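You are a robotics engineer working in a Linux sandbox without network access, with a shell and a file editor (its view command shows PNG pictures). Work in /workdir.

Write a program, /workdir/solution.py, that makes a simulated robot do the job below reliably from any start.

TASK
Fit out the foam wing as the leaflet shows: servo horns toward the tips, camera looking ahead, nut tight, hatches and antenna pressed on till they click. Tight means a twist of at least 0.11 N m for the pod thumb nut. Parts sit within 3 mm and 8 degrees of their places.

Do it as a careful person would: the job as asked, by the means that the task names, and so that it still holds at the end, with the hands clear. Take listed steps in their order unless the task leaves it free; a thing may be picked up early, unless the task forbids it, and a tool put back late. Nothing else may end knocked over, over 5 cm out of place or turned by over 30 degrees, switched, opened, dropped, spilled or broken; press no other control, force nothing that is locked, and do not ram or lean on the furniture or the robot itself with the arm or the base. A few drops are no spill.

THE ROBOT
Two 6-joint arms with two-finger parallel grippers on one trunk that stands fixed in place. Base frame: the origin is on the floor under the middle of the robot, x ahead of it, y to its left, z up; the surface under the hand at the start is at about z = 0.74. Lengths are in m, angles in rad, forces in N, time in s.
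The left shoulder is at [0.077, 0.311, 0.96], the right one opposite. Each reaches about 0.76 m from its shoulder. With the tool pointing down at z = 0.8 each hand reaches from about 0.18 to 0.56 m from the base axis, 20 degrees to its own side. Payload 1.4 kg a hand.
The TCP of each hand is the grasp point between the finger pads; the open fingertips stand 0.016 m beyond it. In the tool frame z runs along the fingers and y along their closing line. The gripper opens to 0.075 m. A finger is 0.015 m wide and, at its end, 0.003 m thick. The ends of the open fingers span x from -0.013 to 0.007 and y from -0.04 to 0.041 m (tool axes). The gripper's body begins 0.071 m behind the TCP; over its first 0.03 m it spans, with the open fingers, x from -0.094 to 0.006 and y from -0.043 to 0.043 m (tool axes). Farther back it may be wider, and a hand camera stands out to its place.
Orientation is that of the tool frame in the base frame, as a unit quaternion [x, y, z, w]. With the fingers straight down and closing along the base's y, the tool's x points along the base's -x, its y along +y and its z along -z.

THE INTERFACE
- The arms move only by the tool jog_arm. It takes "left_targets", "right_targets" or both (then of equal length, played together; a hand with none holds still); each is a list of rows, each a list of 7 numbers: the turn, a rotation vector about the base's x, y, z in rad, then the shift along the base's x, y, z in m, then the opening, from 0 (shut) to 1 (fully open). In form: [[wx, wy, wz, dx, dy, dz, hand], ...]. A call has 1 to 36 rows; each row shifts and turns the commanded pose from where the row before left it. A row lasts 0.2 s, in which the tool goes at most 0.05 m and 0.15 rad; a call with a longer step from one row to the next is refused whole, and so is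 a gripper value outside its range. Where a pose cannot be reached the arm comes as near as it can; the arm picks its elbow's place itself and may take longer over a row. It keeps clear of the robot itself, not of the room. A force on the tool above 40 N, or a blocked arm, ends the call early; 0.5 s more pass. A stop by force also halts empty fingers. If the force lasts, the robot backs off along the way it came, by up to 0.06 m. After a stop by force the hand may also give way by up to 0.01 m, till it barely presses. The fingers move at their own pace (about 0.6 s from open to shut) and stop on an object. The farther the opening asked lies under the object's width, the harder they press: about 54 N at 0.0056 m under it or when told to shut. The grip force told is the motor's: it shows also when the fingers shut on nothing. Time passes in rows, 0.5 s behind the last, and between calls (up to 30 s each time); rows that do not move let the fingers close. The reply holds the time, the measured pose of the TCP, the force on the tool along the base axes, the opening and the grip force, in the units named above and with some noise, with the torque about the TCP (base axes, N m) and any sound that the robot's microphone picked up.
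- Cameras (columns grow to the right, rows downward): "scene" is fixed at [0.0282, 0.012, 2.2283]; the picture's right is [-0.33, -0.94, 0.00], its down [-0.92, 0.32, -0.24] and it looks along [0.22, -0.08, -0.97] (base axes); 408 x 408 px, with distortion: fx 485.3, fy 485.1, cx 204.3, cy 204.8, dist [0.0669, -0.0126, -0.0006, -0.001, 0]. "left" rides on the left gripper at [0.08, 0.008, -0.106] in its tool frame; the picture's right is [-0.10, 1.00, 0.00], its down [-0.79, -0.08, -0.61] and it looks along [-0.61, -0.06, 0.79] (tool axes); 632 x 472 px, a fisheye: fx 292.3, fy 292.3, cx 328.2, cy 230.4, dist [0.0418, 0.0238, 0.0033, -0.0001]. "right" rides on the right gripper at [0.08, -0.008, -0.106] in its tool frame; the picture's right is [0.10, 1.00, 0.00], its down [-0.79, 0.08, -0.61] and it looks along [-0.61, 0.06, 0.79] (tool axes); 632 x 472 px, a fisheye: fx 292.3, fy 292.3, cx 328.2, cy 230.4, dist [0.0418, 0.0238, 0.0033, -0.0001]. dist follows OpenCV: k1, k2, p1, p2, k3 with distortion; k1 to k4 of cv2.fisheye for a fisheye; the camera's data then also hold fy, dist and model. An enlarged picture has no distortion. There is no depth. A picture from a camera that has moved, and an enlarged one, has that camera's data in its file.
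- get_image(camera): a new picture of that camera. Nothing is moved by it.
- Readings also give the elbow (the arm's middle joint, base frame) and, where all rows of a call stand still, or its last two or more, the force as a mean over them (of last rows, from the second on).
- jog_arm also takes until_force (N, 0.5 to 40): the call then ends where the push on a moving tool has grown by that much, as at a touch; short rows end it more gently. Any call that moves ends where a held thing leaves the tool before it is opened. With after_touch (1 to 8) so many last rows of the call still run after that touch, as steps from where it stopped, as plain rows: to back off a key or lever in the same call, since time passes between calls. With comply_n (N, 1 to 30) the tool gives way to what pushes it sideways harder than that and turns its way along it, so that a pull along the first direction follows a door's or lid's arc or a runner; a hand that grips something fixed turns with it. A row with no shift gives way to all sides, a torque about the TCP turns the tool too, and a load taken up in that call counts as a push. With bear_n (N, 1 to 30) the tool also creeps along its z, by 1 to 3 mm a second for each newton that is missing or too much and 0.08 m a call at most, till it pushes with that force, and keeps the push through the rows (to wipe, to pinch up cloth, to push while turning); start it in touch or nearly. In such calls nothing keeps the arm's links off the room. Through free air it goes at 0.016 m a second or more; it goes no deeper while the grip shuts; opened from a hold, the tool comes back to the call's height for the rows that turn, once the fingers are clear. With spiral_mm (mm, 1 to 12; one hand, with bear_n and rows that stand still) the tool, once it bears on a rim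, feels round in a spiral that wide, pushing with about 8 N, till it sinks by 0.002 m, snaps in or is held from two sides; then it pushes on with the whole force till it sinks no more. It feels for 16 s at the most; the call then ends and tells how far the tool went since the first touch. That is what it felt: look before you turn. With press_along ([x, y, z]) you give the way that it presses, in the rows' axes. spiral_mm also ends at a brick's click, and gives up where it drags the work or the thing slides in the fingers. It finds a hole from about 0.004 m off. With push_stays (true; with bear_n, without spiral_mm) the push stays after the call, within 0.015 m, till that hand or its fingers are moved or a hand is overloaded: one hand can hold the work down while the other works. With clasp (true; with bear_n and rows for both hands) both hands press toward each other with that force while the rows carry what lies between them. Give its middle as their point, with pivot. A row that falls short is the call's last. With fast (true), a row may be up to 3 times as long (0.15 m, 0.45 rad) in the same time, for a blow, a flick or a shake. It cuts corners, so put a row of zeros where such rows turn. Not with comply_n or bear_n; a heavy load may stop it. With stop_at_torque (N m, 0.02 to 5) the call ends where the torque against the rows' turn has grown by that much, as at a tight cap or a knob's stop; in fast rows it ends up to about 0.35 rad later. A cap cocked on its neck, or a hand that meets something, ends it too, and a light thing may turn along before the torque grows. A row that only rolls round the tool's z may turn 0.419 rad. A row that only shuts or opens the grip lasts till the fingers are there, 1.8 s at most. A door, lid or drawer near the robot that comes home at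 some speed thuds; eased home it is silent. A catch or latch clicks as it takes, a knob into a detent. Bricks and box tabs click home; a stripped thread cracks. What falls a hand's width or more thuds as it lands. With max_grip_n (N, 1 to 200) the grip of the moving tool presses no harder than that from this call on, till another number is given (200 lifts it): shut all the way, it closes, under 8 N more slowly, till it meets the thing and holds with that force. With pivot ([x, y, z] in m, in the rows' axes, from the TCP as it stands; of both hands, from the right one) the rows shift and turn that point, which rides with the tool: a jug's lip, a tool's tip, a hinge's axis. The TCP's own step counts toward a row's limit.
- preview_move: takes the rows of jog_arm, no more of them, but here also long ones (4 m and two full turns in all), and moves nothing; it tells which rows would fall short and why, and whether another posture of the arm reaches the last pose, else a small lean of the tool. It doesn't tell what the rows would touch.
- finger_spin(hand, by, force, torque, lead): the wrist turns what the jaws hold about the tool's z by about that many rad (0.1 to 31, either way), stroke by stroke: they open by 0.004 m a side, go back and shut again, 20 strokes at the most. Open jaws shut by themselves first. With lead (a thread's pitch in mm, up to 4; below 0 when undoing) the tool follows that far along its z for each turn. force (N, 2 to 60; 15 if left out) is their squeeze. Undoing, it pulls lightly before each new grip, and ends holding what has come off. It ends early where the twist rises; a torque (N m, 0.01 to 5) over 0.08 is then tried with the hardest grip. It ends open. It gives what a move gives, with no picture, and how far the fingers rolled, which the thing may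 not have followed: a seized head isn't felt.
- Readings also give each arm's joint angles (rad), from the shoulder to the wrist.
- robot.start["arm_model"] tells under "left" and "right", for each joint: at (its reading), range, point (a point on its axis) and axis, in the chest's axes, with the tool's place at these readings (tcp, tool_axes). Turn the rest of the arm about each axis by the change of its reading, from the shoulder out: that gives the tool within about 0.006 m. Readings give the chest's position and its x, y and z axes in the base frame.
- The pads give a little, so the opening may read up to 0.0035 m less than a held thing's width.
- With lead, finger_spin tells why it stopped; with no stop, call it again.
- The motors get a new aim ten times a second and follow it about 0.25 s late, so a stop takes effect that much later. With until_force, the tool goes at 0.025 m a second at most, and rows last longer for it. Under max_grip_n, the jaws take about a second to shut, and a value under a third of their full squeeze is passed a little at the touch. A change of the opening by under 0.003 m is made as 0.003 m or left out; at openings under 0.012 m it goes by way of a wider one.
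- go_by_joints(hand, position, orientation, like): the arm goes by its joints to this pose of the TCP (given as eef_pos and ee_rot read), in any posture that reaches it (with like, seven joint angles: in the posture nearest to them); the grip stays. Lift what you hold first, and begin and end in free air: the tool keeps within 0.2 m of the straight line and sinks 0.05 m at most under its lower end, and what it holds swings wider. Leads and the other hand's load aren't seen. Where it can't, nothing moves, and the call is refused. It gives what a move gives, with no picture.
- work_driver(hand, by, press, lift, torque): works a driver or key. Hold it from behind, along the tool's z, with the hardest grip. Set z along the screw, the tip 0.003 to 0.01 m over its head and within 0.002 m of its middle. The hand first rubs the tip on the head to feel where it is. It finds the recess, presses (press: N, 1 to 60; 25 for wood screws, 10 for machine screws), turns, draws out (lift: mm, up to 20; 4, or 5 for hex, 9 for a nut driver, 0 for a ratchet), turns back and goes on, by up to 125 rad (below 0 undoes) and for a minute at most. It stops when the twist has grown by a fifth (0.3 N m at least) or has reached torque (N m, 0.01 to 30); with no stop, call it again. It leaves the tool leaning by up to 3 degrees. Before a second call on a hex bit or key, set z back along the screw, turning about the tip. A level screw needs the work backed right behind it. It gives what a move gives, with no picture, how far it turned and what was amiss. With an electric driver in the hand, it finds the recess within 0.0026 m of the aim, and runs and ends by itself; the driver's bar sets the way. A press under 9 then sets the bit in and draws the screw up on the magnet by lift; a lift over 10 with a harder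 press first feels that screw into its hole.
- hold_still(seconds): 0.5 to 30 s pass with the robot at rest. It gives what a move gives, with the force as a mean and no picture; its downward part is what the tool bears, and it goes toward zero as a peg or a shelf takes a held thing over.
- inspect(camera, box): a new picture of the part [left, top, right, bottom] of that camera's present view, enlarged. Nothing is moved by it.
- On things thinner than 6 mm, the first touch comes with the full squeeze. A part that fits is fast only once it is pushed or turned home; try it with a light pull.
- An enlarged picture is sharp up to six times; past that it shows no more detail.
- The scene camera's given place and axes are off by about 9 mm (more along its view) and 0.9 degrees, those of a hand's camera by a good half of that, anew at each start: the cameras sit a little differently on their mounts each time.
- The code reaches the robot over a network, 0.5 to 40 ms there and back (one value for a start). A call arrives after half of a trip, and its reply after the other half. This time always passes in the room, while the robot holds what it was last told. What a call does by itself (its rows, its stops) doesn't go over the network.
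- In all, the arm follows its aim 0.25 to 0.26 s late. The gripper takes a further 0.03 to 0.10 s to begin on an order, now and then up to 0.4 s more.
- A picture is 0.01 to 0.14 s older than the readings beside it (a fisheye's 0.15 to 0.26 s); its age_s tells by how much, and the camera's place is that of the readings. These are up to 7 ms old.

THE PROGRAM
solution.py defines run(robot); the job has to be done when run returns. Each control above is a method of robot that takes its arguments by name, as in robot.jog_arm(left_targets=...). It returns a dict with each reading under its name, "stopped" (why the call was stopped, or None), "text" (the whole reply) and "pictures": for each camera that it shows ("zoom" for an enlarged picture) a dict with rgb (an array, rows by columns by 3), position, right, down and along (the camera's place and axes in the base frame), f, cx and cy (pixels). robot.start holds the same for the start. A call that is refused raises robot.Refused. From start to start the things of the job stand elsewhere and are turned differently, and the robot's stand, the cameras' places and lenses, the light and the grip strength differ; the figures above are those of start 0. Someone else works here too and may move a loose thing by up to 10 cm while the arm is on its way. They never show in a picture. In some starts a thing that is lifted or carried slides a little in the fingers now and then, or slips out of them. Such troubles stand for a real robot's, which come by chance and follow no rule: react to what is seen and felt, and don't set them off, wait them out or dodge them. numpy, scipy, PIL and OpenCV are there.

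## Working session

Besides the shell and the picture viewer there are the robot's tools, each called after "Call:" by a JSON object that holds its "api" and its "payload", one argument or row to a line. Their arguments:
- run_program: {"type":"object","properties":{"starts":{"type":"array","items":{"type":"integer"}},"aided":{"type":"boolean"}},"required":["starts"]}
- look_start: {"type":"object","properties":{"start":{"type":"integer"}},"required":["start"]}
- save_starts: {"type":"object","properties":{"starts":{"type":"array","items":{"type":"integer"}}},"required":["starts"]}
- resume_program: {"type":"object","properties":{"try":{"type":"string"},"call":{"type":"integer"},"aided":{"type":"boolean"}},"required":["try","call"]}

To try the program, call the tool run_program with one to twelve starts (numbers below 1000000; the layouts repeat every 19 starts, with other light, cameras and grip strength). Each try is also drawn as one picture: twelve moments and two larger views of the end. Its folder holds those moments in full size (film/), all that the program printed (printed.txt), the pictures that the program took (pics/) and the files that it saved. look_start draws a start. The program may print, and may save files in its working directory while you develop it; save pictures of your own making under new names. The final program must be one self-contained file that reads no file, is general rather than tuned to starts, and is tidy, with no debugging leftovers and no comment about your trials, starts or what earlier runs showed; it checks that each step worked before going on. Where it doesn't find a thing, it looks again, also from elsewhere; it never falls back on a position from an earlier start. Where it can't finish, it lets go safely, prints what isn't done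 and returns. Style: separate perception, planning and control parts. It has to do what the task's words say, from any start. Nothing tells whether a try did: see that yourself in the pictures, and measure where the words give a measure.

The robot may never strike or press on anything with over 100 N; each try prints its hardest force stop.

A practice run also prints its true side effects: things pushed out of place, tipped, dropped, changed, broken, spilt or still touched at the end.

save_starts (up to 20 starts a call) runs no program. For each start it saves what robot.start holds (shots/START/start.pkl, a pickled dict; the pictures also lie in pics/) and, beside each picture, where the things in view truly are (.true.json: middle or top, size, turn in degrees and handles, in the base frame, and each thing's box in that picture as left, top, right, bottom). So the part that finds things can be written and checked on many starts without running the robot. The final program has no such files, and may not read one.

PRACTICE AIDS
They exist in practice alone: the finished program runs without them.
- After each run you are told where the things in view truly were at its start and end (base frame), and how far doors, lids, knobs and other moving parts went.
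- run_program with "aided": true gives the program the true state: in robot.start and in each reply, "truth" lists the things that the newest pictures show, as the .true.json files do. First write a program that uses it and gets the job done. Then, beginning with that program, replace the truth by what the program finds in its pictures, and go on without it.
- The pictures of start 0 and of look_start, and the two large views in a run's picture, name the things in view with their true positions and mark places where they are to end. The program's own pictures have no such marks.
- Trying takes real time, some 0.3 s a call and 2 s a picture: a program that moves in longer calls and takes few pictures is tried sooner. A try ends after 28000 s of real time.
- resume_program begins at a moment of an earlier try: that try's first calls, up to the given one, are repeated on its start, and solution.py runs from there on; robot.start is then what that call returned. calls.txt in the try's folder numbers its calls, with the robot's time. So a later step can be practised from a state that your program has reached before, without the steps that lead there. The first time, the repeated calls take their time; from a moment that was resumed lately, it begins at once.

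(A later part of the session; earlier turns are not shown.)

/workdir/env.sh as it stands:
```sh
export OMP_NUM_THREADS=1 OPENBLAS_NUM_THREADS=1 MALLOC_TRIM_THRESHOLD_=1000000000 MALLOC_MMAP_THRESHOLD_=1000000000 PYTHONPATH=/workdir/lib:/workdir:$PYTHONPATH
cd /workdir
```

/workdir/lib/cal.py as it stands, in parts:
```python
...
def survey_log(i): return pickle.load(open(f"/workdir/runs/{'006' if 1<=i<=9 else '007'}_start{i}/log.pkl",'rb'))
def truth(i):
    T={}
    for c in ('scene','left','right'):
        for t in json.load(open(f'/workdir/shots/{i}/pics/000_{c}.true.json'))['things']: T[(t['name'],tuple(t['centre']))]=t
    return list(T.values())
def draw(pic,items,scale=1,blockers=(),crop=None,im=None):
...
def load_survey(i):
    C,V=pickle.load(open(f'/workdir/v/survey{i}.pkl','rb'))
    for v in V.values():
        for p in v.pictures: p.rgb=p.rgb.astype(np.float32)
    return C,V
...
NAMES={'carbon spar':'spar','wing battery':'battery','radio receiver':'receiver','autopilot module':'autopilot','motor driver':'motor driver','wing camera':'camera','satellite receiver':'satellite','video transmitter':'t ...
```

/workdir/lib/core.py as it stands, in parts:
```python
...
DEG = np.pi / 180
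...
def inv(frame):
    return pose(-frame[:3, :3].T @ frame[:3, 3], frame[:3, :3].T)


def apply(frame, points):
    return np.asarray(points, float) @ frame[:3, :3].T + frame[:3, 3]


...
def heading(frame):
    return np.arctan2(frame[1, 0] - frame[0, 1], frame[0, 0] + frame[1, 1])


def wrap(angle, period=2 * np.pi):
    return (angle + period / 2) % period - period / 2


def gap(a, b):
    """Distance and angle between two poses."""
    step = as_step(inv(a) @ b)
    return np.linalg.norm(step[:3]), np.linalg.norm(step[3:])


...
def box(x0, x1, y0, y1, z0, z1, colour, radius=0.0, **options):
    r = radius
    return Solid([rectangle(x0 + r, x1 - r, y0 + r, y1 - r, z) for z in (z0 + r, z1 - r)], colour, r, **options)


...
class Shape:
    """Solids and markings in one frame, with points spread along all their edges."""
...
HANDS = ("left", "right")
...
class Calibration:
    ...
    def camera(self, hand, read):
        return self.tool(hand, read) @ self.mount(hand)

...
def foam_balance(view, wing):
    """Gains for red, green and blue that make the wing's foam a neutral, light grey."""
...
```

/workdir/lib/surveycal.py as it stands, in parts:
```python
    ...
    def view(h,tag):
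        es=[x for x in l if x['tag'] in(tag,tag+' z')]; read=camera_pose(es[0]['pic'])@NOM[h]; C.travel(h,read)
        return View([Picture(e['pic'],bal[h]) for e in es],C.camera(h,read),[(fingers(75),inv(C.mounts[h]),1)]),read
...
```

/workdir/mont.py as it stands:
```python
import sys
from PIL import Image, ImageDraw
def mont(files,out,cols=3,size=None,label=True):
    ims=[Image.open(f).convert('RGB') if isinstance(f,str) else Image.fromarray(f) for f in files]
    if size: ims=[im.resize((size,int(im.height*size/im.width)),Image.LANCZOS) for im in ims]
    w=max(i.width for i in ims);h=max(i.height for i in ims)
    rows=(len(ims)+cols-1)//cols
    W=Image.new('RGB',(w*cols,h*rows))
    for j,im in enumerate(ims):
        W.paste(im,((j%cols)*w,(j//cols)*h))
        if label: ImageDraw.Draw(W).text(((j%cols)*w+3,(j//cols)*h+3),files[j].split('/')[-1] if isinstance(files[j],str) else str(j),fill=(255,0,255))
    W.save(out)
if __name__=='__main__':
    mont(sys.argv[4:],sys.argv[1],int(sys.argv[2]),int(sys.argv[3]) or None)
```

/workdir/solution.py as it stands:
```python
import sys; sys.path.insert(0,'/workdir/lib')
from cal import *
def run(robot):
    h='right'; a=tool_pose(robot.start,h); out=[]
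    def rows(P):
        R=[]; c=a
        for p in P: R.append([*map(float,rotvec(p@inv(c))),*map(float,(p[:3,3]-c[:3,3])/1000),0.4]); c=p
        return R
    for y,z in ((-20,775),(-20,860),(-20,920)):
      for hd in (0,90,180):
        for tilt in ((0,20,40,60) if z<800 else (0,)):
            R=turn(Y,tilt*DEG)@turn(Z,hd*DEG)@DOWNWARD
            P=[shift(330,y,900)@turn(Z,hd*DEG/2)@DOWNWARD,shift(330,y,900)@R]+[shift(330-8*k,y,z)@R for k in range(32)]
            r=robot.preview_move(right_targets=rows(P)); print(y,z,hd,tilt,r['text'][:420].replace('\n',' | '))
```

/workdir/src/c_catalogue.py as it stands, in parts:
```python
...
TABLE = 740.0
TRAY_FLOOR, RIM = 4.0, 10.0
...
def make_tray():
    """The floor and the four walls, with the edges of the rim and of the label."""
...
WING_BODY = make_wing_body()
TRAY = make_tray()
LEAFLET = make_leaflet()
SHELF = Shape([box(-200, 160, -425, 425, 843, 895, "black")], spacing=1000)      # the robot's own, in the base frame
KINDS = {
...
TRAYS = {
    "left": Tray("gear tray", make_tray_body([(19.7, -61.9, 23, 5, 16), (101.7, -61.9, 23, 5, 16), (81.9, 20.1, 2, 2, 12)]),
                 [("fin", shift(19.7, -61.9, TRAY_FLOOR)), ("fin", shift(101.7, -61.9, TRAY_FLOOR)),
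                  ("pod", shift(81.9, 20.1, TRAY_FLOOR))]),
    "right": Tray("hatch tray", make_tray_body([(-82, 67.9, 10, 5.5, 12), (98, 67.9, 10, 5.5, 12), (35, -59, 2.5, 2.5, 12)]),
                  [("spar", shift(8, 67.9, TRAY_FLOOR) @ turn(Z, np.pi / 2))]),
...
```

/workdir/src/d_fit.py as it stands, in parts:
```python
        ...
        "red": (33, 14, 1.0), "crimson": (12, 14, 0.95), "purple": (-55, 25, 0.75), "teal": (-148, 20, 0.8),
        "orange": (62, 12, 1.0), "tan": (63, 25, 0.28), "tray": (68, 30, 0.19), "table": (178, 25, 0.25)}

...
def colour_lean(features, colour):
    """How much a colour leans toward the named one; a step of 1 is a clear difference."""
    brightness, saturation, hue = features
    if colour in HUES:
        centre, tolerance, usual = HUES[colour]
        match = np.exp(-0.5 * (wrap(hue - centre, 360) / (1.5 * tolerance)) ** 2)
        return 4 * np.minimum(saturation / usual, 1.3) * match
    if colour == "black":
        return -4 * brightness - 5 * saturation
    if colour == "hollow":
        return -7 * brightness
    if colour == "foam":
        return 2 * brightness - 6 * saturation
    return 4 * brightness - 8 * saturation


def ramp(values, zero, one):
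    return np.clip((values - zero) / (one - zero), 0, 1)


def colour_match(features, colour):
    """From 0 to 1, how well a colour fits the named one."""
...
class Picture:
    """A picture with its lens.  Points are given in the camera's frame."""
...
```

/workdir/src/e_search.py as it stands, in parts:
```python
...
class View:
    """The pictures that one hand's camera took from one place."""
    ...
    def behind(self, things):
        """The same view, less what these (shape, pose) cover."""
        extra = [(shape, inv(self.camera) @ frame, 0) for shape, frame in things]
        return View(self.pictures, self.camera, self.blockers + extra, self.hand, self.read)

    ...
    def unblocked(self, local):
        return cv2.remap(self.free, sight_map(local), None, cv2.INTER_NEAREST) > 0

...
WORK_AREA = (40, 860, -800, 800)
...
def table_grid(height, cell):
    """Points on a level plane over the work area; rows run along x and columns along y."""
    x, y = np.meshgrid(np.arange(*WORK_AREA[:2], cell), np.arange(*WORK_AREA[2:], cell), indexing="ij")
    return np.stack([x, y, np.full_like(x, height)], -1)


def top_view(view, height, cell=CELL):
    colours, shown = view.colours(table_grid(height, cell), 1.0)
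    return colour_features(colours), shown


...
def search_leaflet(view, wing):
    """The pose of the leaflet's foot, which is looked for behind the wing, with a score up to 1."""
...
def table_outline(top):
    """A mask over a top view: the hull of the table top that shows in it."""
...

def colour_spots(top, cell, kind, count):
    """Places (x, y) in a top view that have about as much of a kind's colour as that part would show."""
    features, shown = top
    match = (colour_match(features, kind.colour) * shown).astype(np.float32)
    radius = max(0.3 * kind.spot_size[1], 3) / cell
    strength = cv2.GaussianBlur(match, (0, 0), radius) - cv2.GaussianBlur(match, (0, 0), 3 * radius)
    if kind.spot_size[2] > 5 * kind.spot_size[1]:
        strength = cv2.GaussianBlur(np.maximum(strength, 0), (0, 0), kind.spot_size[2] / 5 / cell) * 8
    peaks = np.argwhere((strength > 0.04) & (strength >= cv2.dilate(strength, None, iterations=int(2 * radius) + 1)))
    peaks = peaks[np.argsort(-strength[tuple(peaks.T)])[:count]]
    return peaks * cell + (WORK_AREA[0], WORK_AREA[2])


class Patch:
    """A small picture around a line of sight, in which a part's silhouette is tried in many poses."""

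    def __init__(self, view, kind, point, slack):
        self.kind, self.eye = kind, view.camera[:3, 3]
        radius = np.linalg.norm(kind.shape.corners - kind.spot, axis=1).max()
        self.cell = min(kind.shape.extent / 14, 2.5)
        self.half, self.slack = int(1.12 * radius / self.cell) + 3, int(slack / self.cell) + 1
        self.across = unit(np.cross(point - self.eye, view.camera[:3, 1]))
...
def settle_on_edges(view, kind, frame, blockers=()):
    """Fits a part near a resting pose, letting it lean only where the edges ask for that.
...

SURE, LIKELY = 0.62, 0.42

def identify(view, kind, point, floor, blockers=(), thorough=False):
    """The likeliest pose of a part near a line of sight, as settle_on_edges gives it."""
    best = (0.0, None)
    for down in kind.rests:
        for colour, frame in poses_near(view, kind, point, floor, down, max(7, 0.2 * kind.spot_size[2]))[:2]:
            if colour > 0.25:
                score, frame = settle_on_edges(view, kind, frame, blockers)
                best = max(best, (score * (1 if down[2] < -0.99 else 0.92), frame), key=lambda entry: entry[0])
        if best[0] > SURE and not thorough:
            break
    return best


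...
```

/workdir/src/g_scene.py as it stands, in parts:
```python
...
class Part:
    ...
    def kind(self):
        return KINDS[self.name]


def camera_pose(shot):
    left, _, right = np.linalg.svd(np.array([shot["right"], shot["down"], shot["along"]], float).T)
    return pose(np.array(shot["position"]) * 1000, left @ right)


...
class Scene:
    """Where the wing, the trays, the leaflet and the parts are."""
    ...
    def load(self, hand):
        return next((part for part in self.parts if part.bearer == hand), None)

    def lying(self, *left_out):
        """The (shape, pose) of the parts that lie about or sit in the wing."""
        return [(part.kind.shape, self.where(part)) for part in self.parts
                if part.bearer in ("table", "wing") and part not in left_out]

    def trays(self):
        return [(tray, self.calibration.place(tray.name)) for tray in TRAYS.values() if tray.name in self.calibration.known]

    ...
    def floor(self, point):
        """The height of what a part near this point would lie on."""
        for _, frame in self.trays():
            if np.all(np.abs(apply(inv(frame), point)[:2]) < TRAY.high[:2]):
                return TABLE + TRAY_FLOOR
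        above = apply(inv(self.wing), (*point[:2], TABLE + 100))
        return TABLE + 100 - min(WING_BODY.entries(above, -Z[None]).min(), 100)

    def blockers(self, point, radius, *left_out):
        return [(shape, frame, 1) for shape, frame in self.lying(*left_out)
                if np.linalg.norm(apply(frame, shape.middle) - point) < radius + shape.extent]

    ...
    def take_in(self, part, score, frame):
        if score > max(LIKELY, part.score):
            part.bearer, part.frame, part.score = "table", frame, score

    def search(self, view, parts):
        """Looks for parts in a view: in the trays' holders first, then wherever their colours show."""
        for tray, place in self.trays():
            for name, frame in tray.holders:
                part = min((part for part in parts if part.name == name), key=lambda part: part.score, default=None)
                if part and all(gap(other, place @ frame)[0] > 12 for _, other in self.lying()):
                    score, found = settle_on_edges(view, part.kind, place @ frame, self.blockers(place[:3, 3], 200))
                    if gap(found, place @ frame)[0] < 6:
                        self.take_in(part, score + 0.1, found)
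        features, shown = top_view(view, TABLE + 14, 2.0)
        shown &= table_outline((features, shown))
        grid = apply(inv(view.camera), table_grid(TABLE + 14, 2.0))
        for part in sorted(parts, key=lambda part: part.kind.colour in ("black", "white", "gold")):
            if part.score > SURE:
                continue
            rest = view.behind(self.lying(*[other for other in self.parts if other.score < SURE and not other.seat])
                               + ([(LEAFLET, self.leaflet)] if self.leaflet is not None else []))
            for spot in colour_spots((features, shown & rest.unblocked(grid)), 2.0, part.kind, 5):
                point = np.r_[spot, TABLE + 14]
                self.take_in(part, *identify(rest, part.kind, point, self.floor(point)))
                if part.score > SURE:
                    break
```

```bash
cd /workdir; source env.sh; python3 - <<'E'
import re
s=open('src/d_fit.py').read()
s=s.replace('''"orange": (62, 12, 1.0), "tan": (63, 25, 0.28), "tray": (68, 30, 0.19), "table": (178, 25, 0.25)}''','''"orange": (62, 12, 1.0), "tray": (68, 30, 0.19), "table": (178, 25, 0.25)}''')
s=s.replace('''    if colour == "hollow":
        return -7 * brightness
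''','''    if colour == "hollow":
        return -7 * brightness
    if colour == "tan":
        return 3 * brightness
''')
s=s.replace('''    if colour == "black":
        return ramp(brightness, 4.65, 4.3) * ramp(saturation, 0.2, 0.12)
    if colour == "foam":
        return ramp(brightness, 4.3, 4.7) * ramp(saturation, 0.17, 0.1)
    return ramp(brightness, 4.8, 5.1) * ramp(saturation, 0.17, 0.1)
''','''    warm = ramp(np.abs(hue - 65), 45, 25)
    if colour == "black":
        return ramp(brightness, 4.7, 4.35) * ramp(saturation - 0.17 * warm, 0.2, 0.12)
    if colour == "tan":
        return ramp(brightness, 4.6, 5.0) * warm * ramp(saturation, 0.08, 0.15) * ramp(saturation, 0.55, 0.4)
    if colour == "foam":
        return ramp(brightness, 4.3, 4.7) * ramp(saturation, 0.17, 0.1)
    return ramp(brightness, 4.7, 5.0) * ramp(saturation + 0.04 * warm, 0.175, 0.115)
''')
open('src/d_fit.py','w').write(s)

s=open('src/e_search.py').read()
old=s[s.index('def colour_spots'):s.index('class Patch')]
new='''def colour_spots(top, cell, kind, favour, count):
    """Places (x, y) in a top view that have about as much of a kind's colour as that part would show.
    `favour` is a map of where the part is to be expected."""
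    features, shown = top
    match = (colour_match(features, kind.colour) * shown).astype(np.float32)
    radius = max(0.3 * kind.spot_size[1], 3) / cell
    strength = cv2.GaussianBlur(match, (0, 0), radius) - cv2.GaussianBlur(match, (0, 0), 3 * radius)
    if kind.spot_size[2] > 5 * kind.spot_size[1]:
        strength = cv2.GaussianBlur(np.maximum(strength, 0), (0, 0), kind.spot_size[2] / 5 / cell) * 8
    peaks = np.argwhere((strength > 0.04) & (strength >= cv2.dilate(strength, None, iterations=int(2 * radius) + 1)))
    peaks = peaks[np.argsort(-(strength * favour)[tuple(peaks.T)])[:count]]
    return peaks * cell + (WORK_AREA[0], WORK_AREA[2])


'''
s=s.replace(old,new)
s=s.replace("max(7, 0.2 * kind.spot_size[2])","max(9, 0.2 * kind.spot_size[2])")
open('src/e_search.py','w').write(s)

s=open('src/g_scene.py').read()
old=s[s.index('    def search(self, view, parts)'):]
new='''    def search(self, view, parts, around):
        """Looks for parts in a view: in the trays' holders first, then wherever their colours show,
        beginning near the point `around`."""
        for tray, place in self.trays():
            for name, frame in tray.holders:
                part = min((part for part in parts if part.name == name), key=lambda part: part.score, default=None)
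                if part and all(gap(other, place @ frame)[0] > 12 for _, other in self.lying()):
                    score, found = settle_on_edges(view, part.kind, place @ frame, self.blockers(place[:3, 3], 200))
                    if gap(found, place @ frame)[0] < 6:
                        self.take_in(part, score + 0.15, found)
        grid = table_grid(TABLE + 14, 2.0)
        features, shown = top_view(view, TABLE + 14, 2.0)
        shown &= table_outline((features, shown))
        favour = 1 / (1 + (np.linalg.norm(grid[..., :2] - around[:2], axis=-1) / 220) ** 4)
        for part in sorted(parts, key=lambda part: part.kind.colour in ("black", "white", "gold")):
            if part.score > SURE:
                continue
            rest = view.behind(self.lying(*[other for other in self.parts if other.score < SURE and not other.seat])
                               + ([(LEAFLET, self.leaflet)] if self.leaflet is not None else []))
            lookalikes = rest.behind(self.lookalikes(part.kind.colour))
            top = features, shown & lookalikes.unblocked(apply(inv(view.camera), grid))
            for spot in colour_spots(top, 2.0, part.kind, favour, 4):
                point = np.r_[spot, TABLE + 14]
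                self.take_in(part, *identify(rest, part.kind, point, self.floor(point)))
                if part.score > SURE:
                    break

    def lookalikes(self, colour):
        """The (shape, pose) of the furniture that shows this colour itself."""
        labels = [(TRAY_LABEL, frame) for _, frame in self.trays()] if colour == "white" else []
        return labels + ([(WING_BODY, self.wing)] if colour in ("white", "black", "orange") else [])


'''
s=s.replace(old,new)
open('src/g_scene.py','w').write(s)
s=open('src/c_catalogue.py').read()
s=s.replace("TRAY = make_tray()\n","TRAY = make_tray()\nTRAY_LABEL = Shape([box(-143, -131, -50, 50, 0, TRAY_FLOOR, \"white\")], spacing=50)\n")
open('src/c_catalogue.py','w').write(s)
s=open('src/e_search.py').read()
s=s.replace("SURE, LIKELY = 0.62, 0.42","SURE, LIKELY = 0.56, 0.42")
open('src/e_search.py','w').write(s)
E
python3 build.py
cat > t2.py <<'E'
from cal import *
import time
_,NOM,M=pickle.load(open('/workdir/fingercal.pkl','rb'))
ims=[]
for i in map(int,sys.argv[1:]):
    C,V=load_survey(i); S=Scene(C,{h:inv(NOM[h]) for h in HANDS}); l=survey_log(i)
    e=[e for e in l if e['tag']=='survey left2'][0]; v=View([Picture(e['pic'])],C.camera('left',camera_pose(e['pic'])@NOM['left']),V['left',0].blockers)
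    v.pictures=[Picture(e['pic'],foam_balance(v,S.wing))]
    S.leaflet,sc=search_leaflet(v,S.wing)
    T=truth(i); w=[t for t in T if t['name']=='foam wing'][0]; off=C.place('wing')[:2,3]-np.array(w['centre'][:2])*1000
    t0=time.time(); out=[]
    for h in HANDS:
        parts=[p for p in S.parts if (h=='right')==(p.name in('spar','nut','antenna','tail hatch','nose hatch'))]
        S.search(V[h,0],parts,C.place(TRAYS[h].name)[:3,3]); s0=[p.score for p in parts]
        S.search(V[h,1],parts,C.place(TRAYS[h].name)[:3,3])
        for p,a in zip(parts,s0):
            tt=[t for t in T if NAMES.get(t['name'])==p.name]; msg=''
            if p.bearer is None: msg='MISSING'
            elif tt:
                P=apply(p.frame,p.kind.shape.corners); c=apply(p.frame,p.kind.shape.middle)
                t=min(tt,key=lambda t:np.linalg.norm(c[:2]-off-np.array(t['centre'][:2])*1000)); d=np.linalg.norm(c[:2]-off-np.array(t['centre'][:2])*1000)
                ya=wrap(heading(p.frame)/DEG-t['yaw']-90,360/p.kind.turns)
                if d>9: msg+=f' d={d:.0f}'
                if abs(ya)>8 and p.name!='nut': msg+=f' yaw={ya:.0f}'
                if abs(np.degrees(np.arccos(np.clip(p.frame[2,2],-1,1)))-t['tilt'])>10: msg+=f" tilt={np.degrees(np.arccos(np.clip(p.frame[2,2],-1,1))):.0f}/{t['tilt']}"
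            if msg or p.score<0.6: out.append(f'{p.name[:6]} {p.score:.2f}{msg}')
        v=V[h,0]; ims.append(draw(v.pictures[1],[(p.kind.shape,inv(v.camera)@p.frame) for p in parts if p.bearer],1.5,v.blockers,crop=660))
    print(i,'%.0fs'%(time.time()-t0),' | '.join(out),flush=True)
mont(ims[::2][:6],f'v/s{sys.argv[1]}.png',3)
E
(python3 t2.py 0 1 2 3 4 5 6 7 8 > v/o0.txt 2>&1 &  python3 t2.py 10 11 12 13 14 15 16 17 18 9 > v/o1.txt 2>&1; wait); cat v/o0.txt v/o1.txt
```

```text
0 20s batter 0.60 d=9 | spar 0.82 tilt=13/0 | antenn 0.59
1 10s fin 0.57 tilt=15/0
2 16s servo 0.57 | transm 0.59 | camera 0.59 | fin 0.59 | nut 0.59
3 31s batter 0.56 | pod 0.48 | camera 0.56 | fin 0.52
4 25s receiv 0.57 | motor  0.82 tilt=0/90 | camera 0.59 | fin 0.57
5 18s spar 0.87 tilt=13/0
6 19s servo 0.58 | batter 0.83 d=11 | autopi 0.77 d=11 | receiv 0.82 d=14 tilt=30/0 | motor  0.75 d=10 | transm 0.69 d=11 | satell 0.72 d=10 | pod 0.88 d=10 | camera 0.67 d=9 | fin 0.62 d=10 | fin 0.63 d=9 | spar 0.89 tilt=12/0
7 26s motor  0.59 | satell 0.59 | camera 0.49
8 31s batter 0.58 | receiv 0.72 tilt=16/0 | fin 0.59 | fin 0.57 yaw=-178 tilt=25/0 | spar 0.82 d=11 | nut 0.64 d=13 tilt=14/0 | tail h 0.56 d=21 | nose h 0.79 d=13
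10 27s motor  0.69 tilt=0/20 | transm 0.60 | camera 0.55 | fin 0.55 | tail h 0.73 d=13 | nose h 0.79 d=12
11 22s batter 0.53 d=15 yaw=-90 tilt=92/0 | camera 0.58
12 29s servo 0.57 | batter 0.00MISSING | autopi 0.75 d=10 | receiv 0.45 yaw=8 tilt=90/0 | transm 0.60 d=10 | camera 0.57 | fin 0.62 d=9 | fin 0.60
13 15s servo 0.67 d=9 | servo 0.63 d=11 | batter 0.79 d=14 | autopi 0.70 d=13 | receiv 0.82 d=12 | motor  0.74 d=11 | transm 0.64 d=13 | satell 0.64 d=10 | pod 0.81 d=10 | camera 0.56 d=11 | fin 0.64 d=11 | fin 0.70 d=10 | spar 0.80 d=9 tilt=42/0
14 17s servo 0.56 | satell 0.00MISSING
15 64s batter 0.00MISSING | autopi 0.00MISSING | receiv 0.66 d=593 yaw=-17 | motor  0.00MISSING | satell 0.49 d=611 yaw=31 tilt=24/0 | camera 0.00MISSING | fin 0.59 | spar 0.85 tilt=14/0 | nut 0.60 | antenn 0.47
16 16s servo 0.69 tilt=11/0 | batter 0.53 tilt=74/0 | pod 0.85 d=10 | spar 0.79 d=12 | tail h 0.79 d=16 | nose h 0.74 d=14
17 11s camera 0.56 | fin 0.57 | nut 0.58
18 11s camera 0.58 | fin 0.69 d=9 | spar 0.82 d=11 | tail h 0.72 d=13 | nose h 0.81 d=11 | antenn 0.58
9 21s fin 0.62 d=9 | fin 0.63 d=11 | antenn 0.57
```

```bash
cd /workdir; source env.sh; ls runs runs/009*; head -c 5000 runs/009*/printed.txt; echo; head -20 runs/009*/calls.txt | cut -c1-200
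```

```text
runs:
002_start0
003_start0
004_start0
005_start0
006_start1
006_start2
006_start3
006_start4
006_start5
006_start6
006_start7
006_start8
006_start9
007_start0
007_start10
007_start11
007_start12
007_start13
007_start14
007_start15
007_start16
007_start17
007_start18
008_start0
009_start0
009_start1
010_start11

runs/009_start0:
calls.txt
film
film.png
log.pkl
pics
printed.txt
solution.py

runs/009_start1:
calls.txt
film
film.png
log.pkl
pics
printed.txt
solution.py
==> runs/009_start0/printed.txt <==

==> runs/009_start1/printed.txt <==

==> runs/009_start0/calls.txt <==
1 1.8 s jog_arm
2 2.9 s jog_arm
3 4.0 s jog_arm
4 4.7 s jog_arm
5 5.5 s jog_arm
6 6.2 s jog_arm
7 6.9 s jog_arm
8 7.6 s jog_arm
9 8.3 s jog_arm
10 9.0 s jog_arm
11 9.7 s jog_arm
12 10.4 s jog_arm
13 11.2 s jog_arm
14 11.9 s jog_arm
15 12.6 s jog_arm
16 13.3 s jog_arm
17 14.0 s jog_arm
18 14.7 s jog_arm
19 15.4 s jog_arm
20 16.2 s jog_arm

==> runs/009_start1/calls.txt <==
1 2.0 s jog_arm
2 3.1 s jog_arm
3 4.3 s jog_arm
4 5.0 s jog_arm
5 5.7 s jog_arm
6 6.5 s jog_arm
7 7.2 s jog_arm
8 7.9 s jog_arm
9 8.7 s jog_arm
10 9.4 s jog_arm
11 10.1 s jog_arm
12 10.8 s jog_arm
13 11.6 s jog_arm
14 12.3 s jog_arm
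15 13.0 s jog_arm
16 13.8 s jog_arm
17 14.5 s jog_arm
18 15.2 s jog_arm
19 16.0 s jog_arm
20 16.7 s jog_arm
```

```bash
cd /workdir; source env.sh; cat runs/009_start0/solution.py; python3 - <<'E'
from cal import *
L=pickle.load(open('runs/009_start0/log.pkl','rb'))
print(len(L),type(L[0]))
print(str(L[1])[:1500])
r=pickle.load(open('shots/0/start.pkl','rb')); print(r['arm_model']['left'])
E
```

```text
import sys; sys.path.insert(0,'/workdir/lib')
from cal import *
def run(robot):
    h='right'; r=robot.start; log=[]
    def jog(rows,tag='',**k):
        nonlocal r
        r=robot.jog_arm(**{h+'_targets':[[*map(float,s[3:]),*map(float,np.array(s[:3])/1000),1.0] for s in rows]},**k)
        a=tool_pose(r,h); t=r['t']; f=r[h+'_contact_force']
        log.append((tag,np.array(rows),a,t,f,r[h+'_joint angles']))
    def to(p):
        a=tool_pose(r,h); d=np.r_[np.array(p)-a[:3,3],rotvec(DOWNWARD@inv(a))]; n=int(np.linalg.norm(d[:3])/35)+1; jog([d/n]*n,'to')
    to((400,-120,810)); jog([np.zeros(6)]*3,'zero'); jog([np.zeros(6)]*3,'zero')
    for ax in (0,1,2,5):
        e=np.eye(6)[ax]*(0.5 if ax<3 else 0.5*DEG)
        for s in [1]*7+[-1]*10+[1]*3: jog([s*e],f'step{ax}')
    for k in range(3):
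        for ax in (0,1):
            for sg in (1,-1):
                e=np.eye(6)[ax]*sg; jog([e*10],'away'); jog([-e*10],'back')
    to((330,-200,810))
    for k in range(6): to((330,-200,810))
    pickle.dump(log,open('log.pkl','wb'))
114 <class 'tuple'>
('zero', array([[0., 0., 0., 0., 0., 0.],
       [0., 0., 0., 0., 0., 0.],
       [0., 0., 0., 0., 0., 0.]]), array([[  -1. ,   -0. ,   -0. ,  399. ],
       [  -0. ,    1. ,   -0. , -119.2],
       [   0. ,   -0. ,   -1. ,  812. ],
       [   0. ,    0. ,    0. ,    1. ]]), 2.9, [-1.5, -0.5, -1.1], [0.442, 0.724, 0.0, 1.517, 0.902, 1.574, 0.44])
{'at': [-0.55519, 0.08709, 0.0, 1.71967, 1.32767, 1.579, -0.55344], 'range': [[-2.58309, 3.01942], [-1.53589, 2.05949], [0.0, 0.0], [0.03491, 3.05433], [-1.53589, 1.53589], [0.03491, 3.10669], [-2.05949, 2.05949]], 'point': [[0.06, 0.3, -0.0409], [0.077, 0.3105, 0.0], [0.077, 0.3105, 0.0], [0.0965, 0.3226, 0.263], [0.3109, 0.4556, 0.2641], [0.3449, 0.4767, 0.1904], [0.3114, 0.4563, 0.1548]], 'axis': [[0.0, 0.0, -1.0], [-0.5271, 0.8498, 0.0], [0.0, 0.0, 0.0], [-0.5271, 0.8498, 0.0], [-0.5271, 0.8498, 0.0], [0.8498, 0.5271, 0.0072], [-0.0018, -0.0108, 0.9999]], 'slides': [False, False, False, False, False, False, False], 'tcp': [0.2676, 0.4576, 0.0237], 'tool_axes': [[-1.0, -0.0017, -0.0019], [-0.0017, 0.9999, 0.0108], [0.0018, 0.0108, -0.9999]]}
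```

```bash
cd /workdir; source env.sh; python3 - <<'E'
from cal import *
for k in (0,1):
    L=pickle.load(open(f'runs/009_start{k}/log.pkl','rb'))
    for ax in (0,1,2):
        i=[n for n,l in enumerate(L) if l[0]==f'step{ax}']; b=L[i[0]-1][2][:3,3]
        print(k,ax,' '.join('%.1f'%(L[n][2][ax,3]-b[ax]) for n in i),'| F',' '.join('%.0f'%L[n][4][ax] for n in i))
    print([ (l[2][:3,3]-(330,-200,810)).round(1).tolist() for l in L[-7:]])
E
```

```text
0 0 0.6 1.3 2.6 2.9 2.9 3.3 4.1 4.0 4.1 3.1 3.1 1.5 1.2 0.5 0.4 -0.5 -0.8 -0.9 -0.9 -0.7 | F 0 -0 -1 -1 0 -0 -0 0 0 1 1 -1 -0 0 -0 1 0 -0 -0 0
0 1 0.3 0.3 1.3 1.3 1.3 2.2 2.3 2.3 2.3 1.9 1.4 1.7 0.5 0.5 -0.3 -0.3 -0.8 -0.8 -0.4 -0.5 | F 0 -1 -0 1 -0 -0 -1 -1 -0 0 -0 0 0 -0 -0 -0 0 1 0 0
0 2 0.1 0.1 0.1 0.1 0.5 1.5 1.8 1.7 1.7 1.6 1.6 1.6 1.4 1.3 0.8 0.8 0.8 0.8 0.8 0.9 | F -0 -1 0 0 0 0 1 0 -0 -0 0 -0 0 -0 0 1 0 -1 -0 0
[[2.0, 0.2, -1.8], [-0.9, 0.2, 0.4], [-1.1, -0.1, -0.7], [-1.1, 0.3, 0.5], [-0.1, 0.1, 0.1], [0.6, -0.2, 1.5], [1.1, 0.2, 1.4]]
1 0 1.4 1.5 2.2 3.0 4.0 4.1 5.0 4.9 4.2 4.1 2.7 2.7 1.8 1.4 1.1 -0.3 -0.8 -0.9 -0.5 -0.4 | F -1 -1 -1 -0 -1 -0 0 -1 1 0 0 0 1 1 0 1 0 0 -0 1
1 1 0.0 1.2 1.3 1.6 2.5 2.5 3.9 3.7 3.0 3.0 2.7 2.7 1.3 1.4 1.1 1.1 1.1 1.0 1.0 1.8 | F 0 1 0 1 0 -1 1 0 -0 -0 0 -0 0 1 -0 0 0 -1 -1 -0
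1 2 0.1 0.3 0.8 1.0 0.9 0.9 1.0 1.0 1.3 1.2 0.8 0.5 0.4 0.4 0.5 0.3 0.0 -0.3 -0.3 0.0 | F 0 0 -0 -0 -1 -0 1 1 0 -0 0 -0 0 -0 -0 1 -1 1 -1 -0
[[0.4, 1.4, -0.5], [-0.7, 0.1, -0.5], [-0.2, 0.2, -0.4], [-0.2, -0.3, -0.3], [-0.6, 0.5, 0.5], [1.3, -0.6, 0.9], [0.9, -0.8, 1.2]]
```

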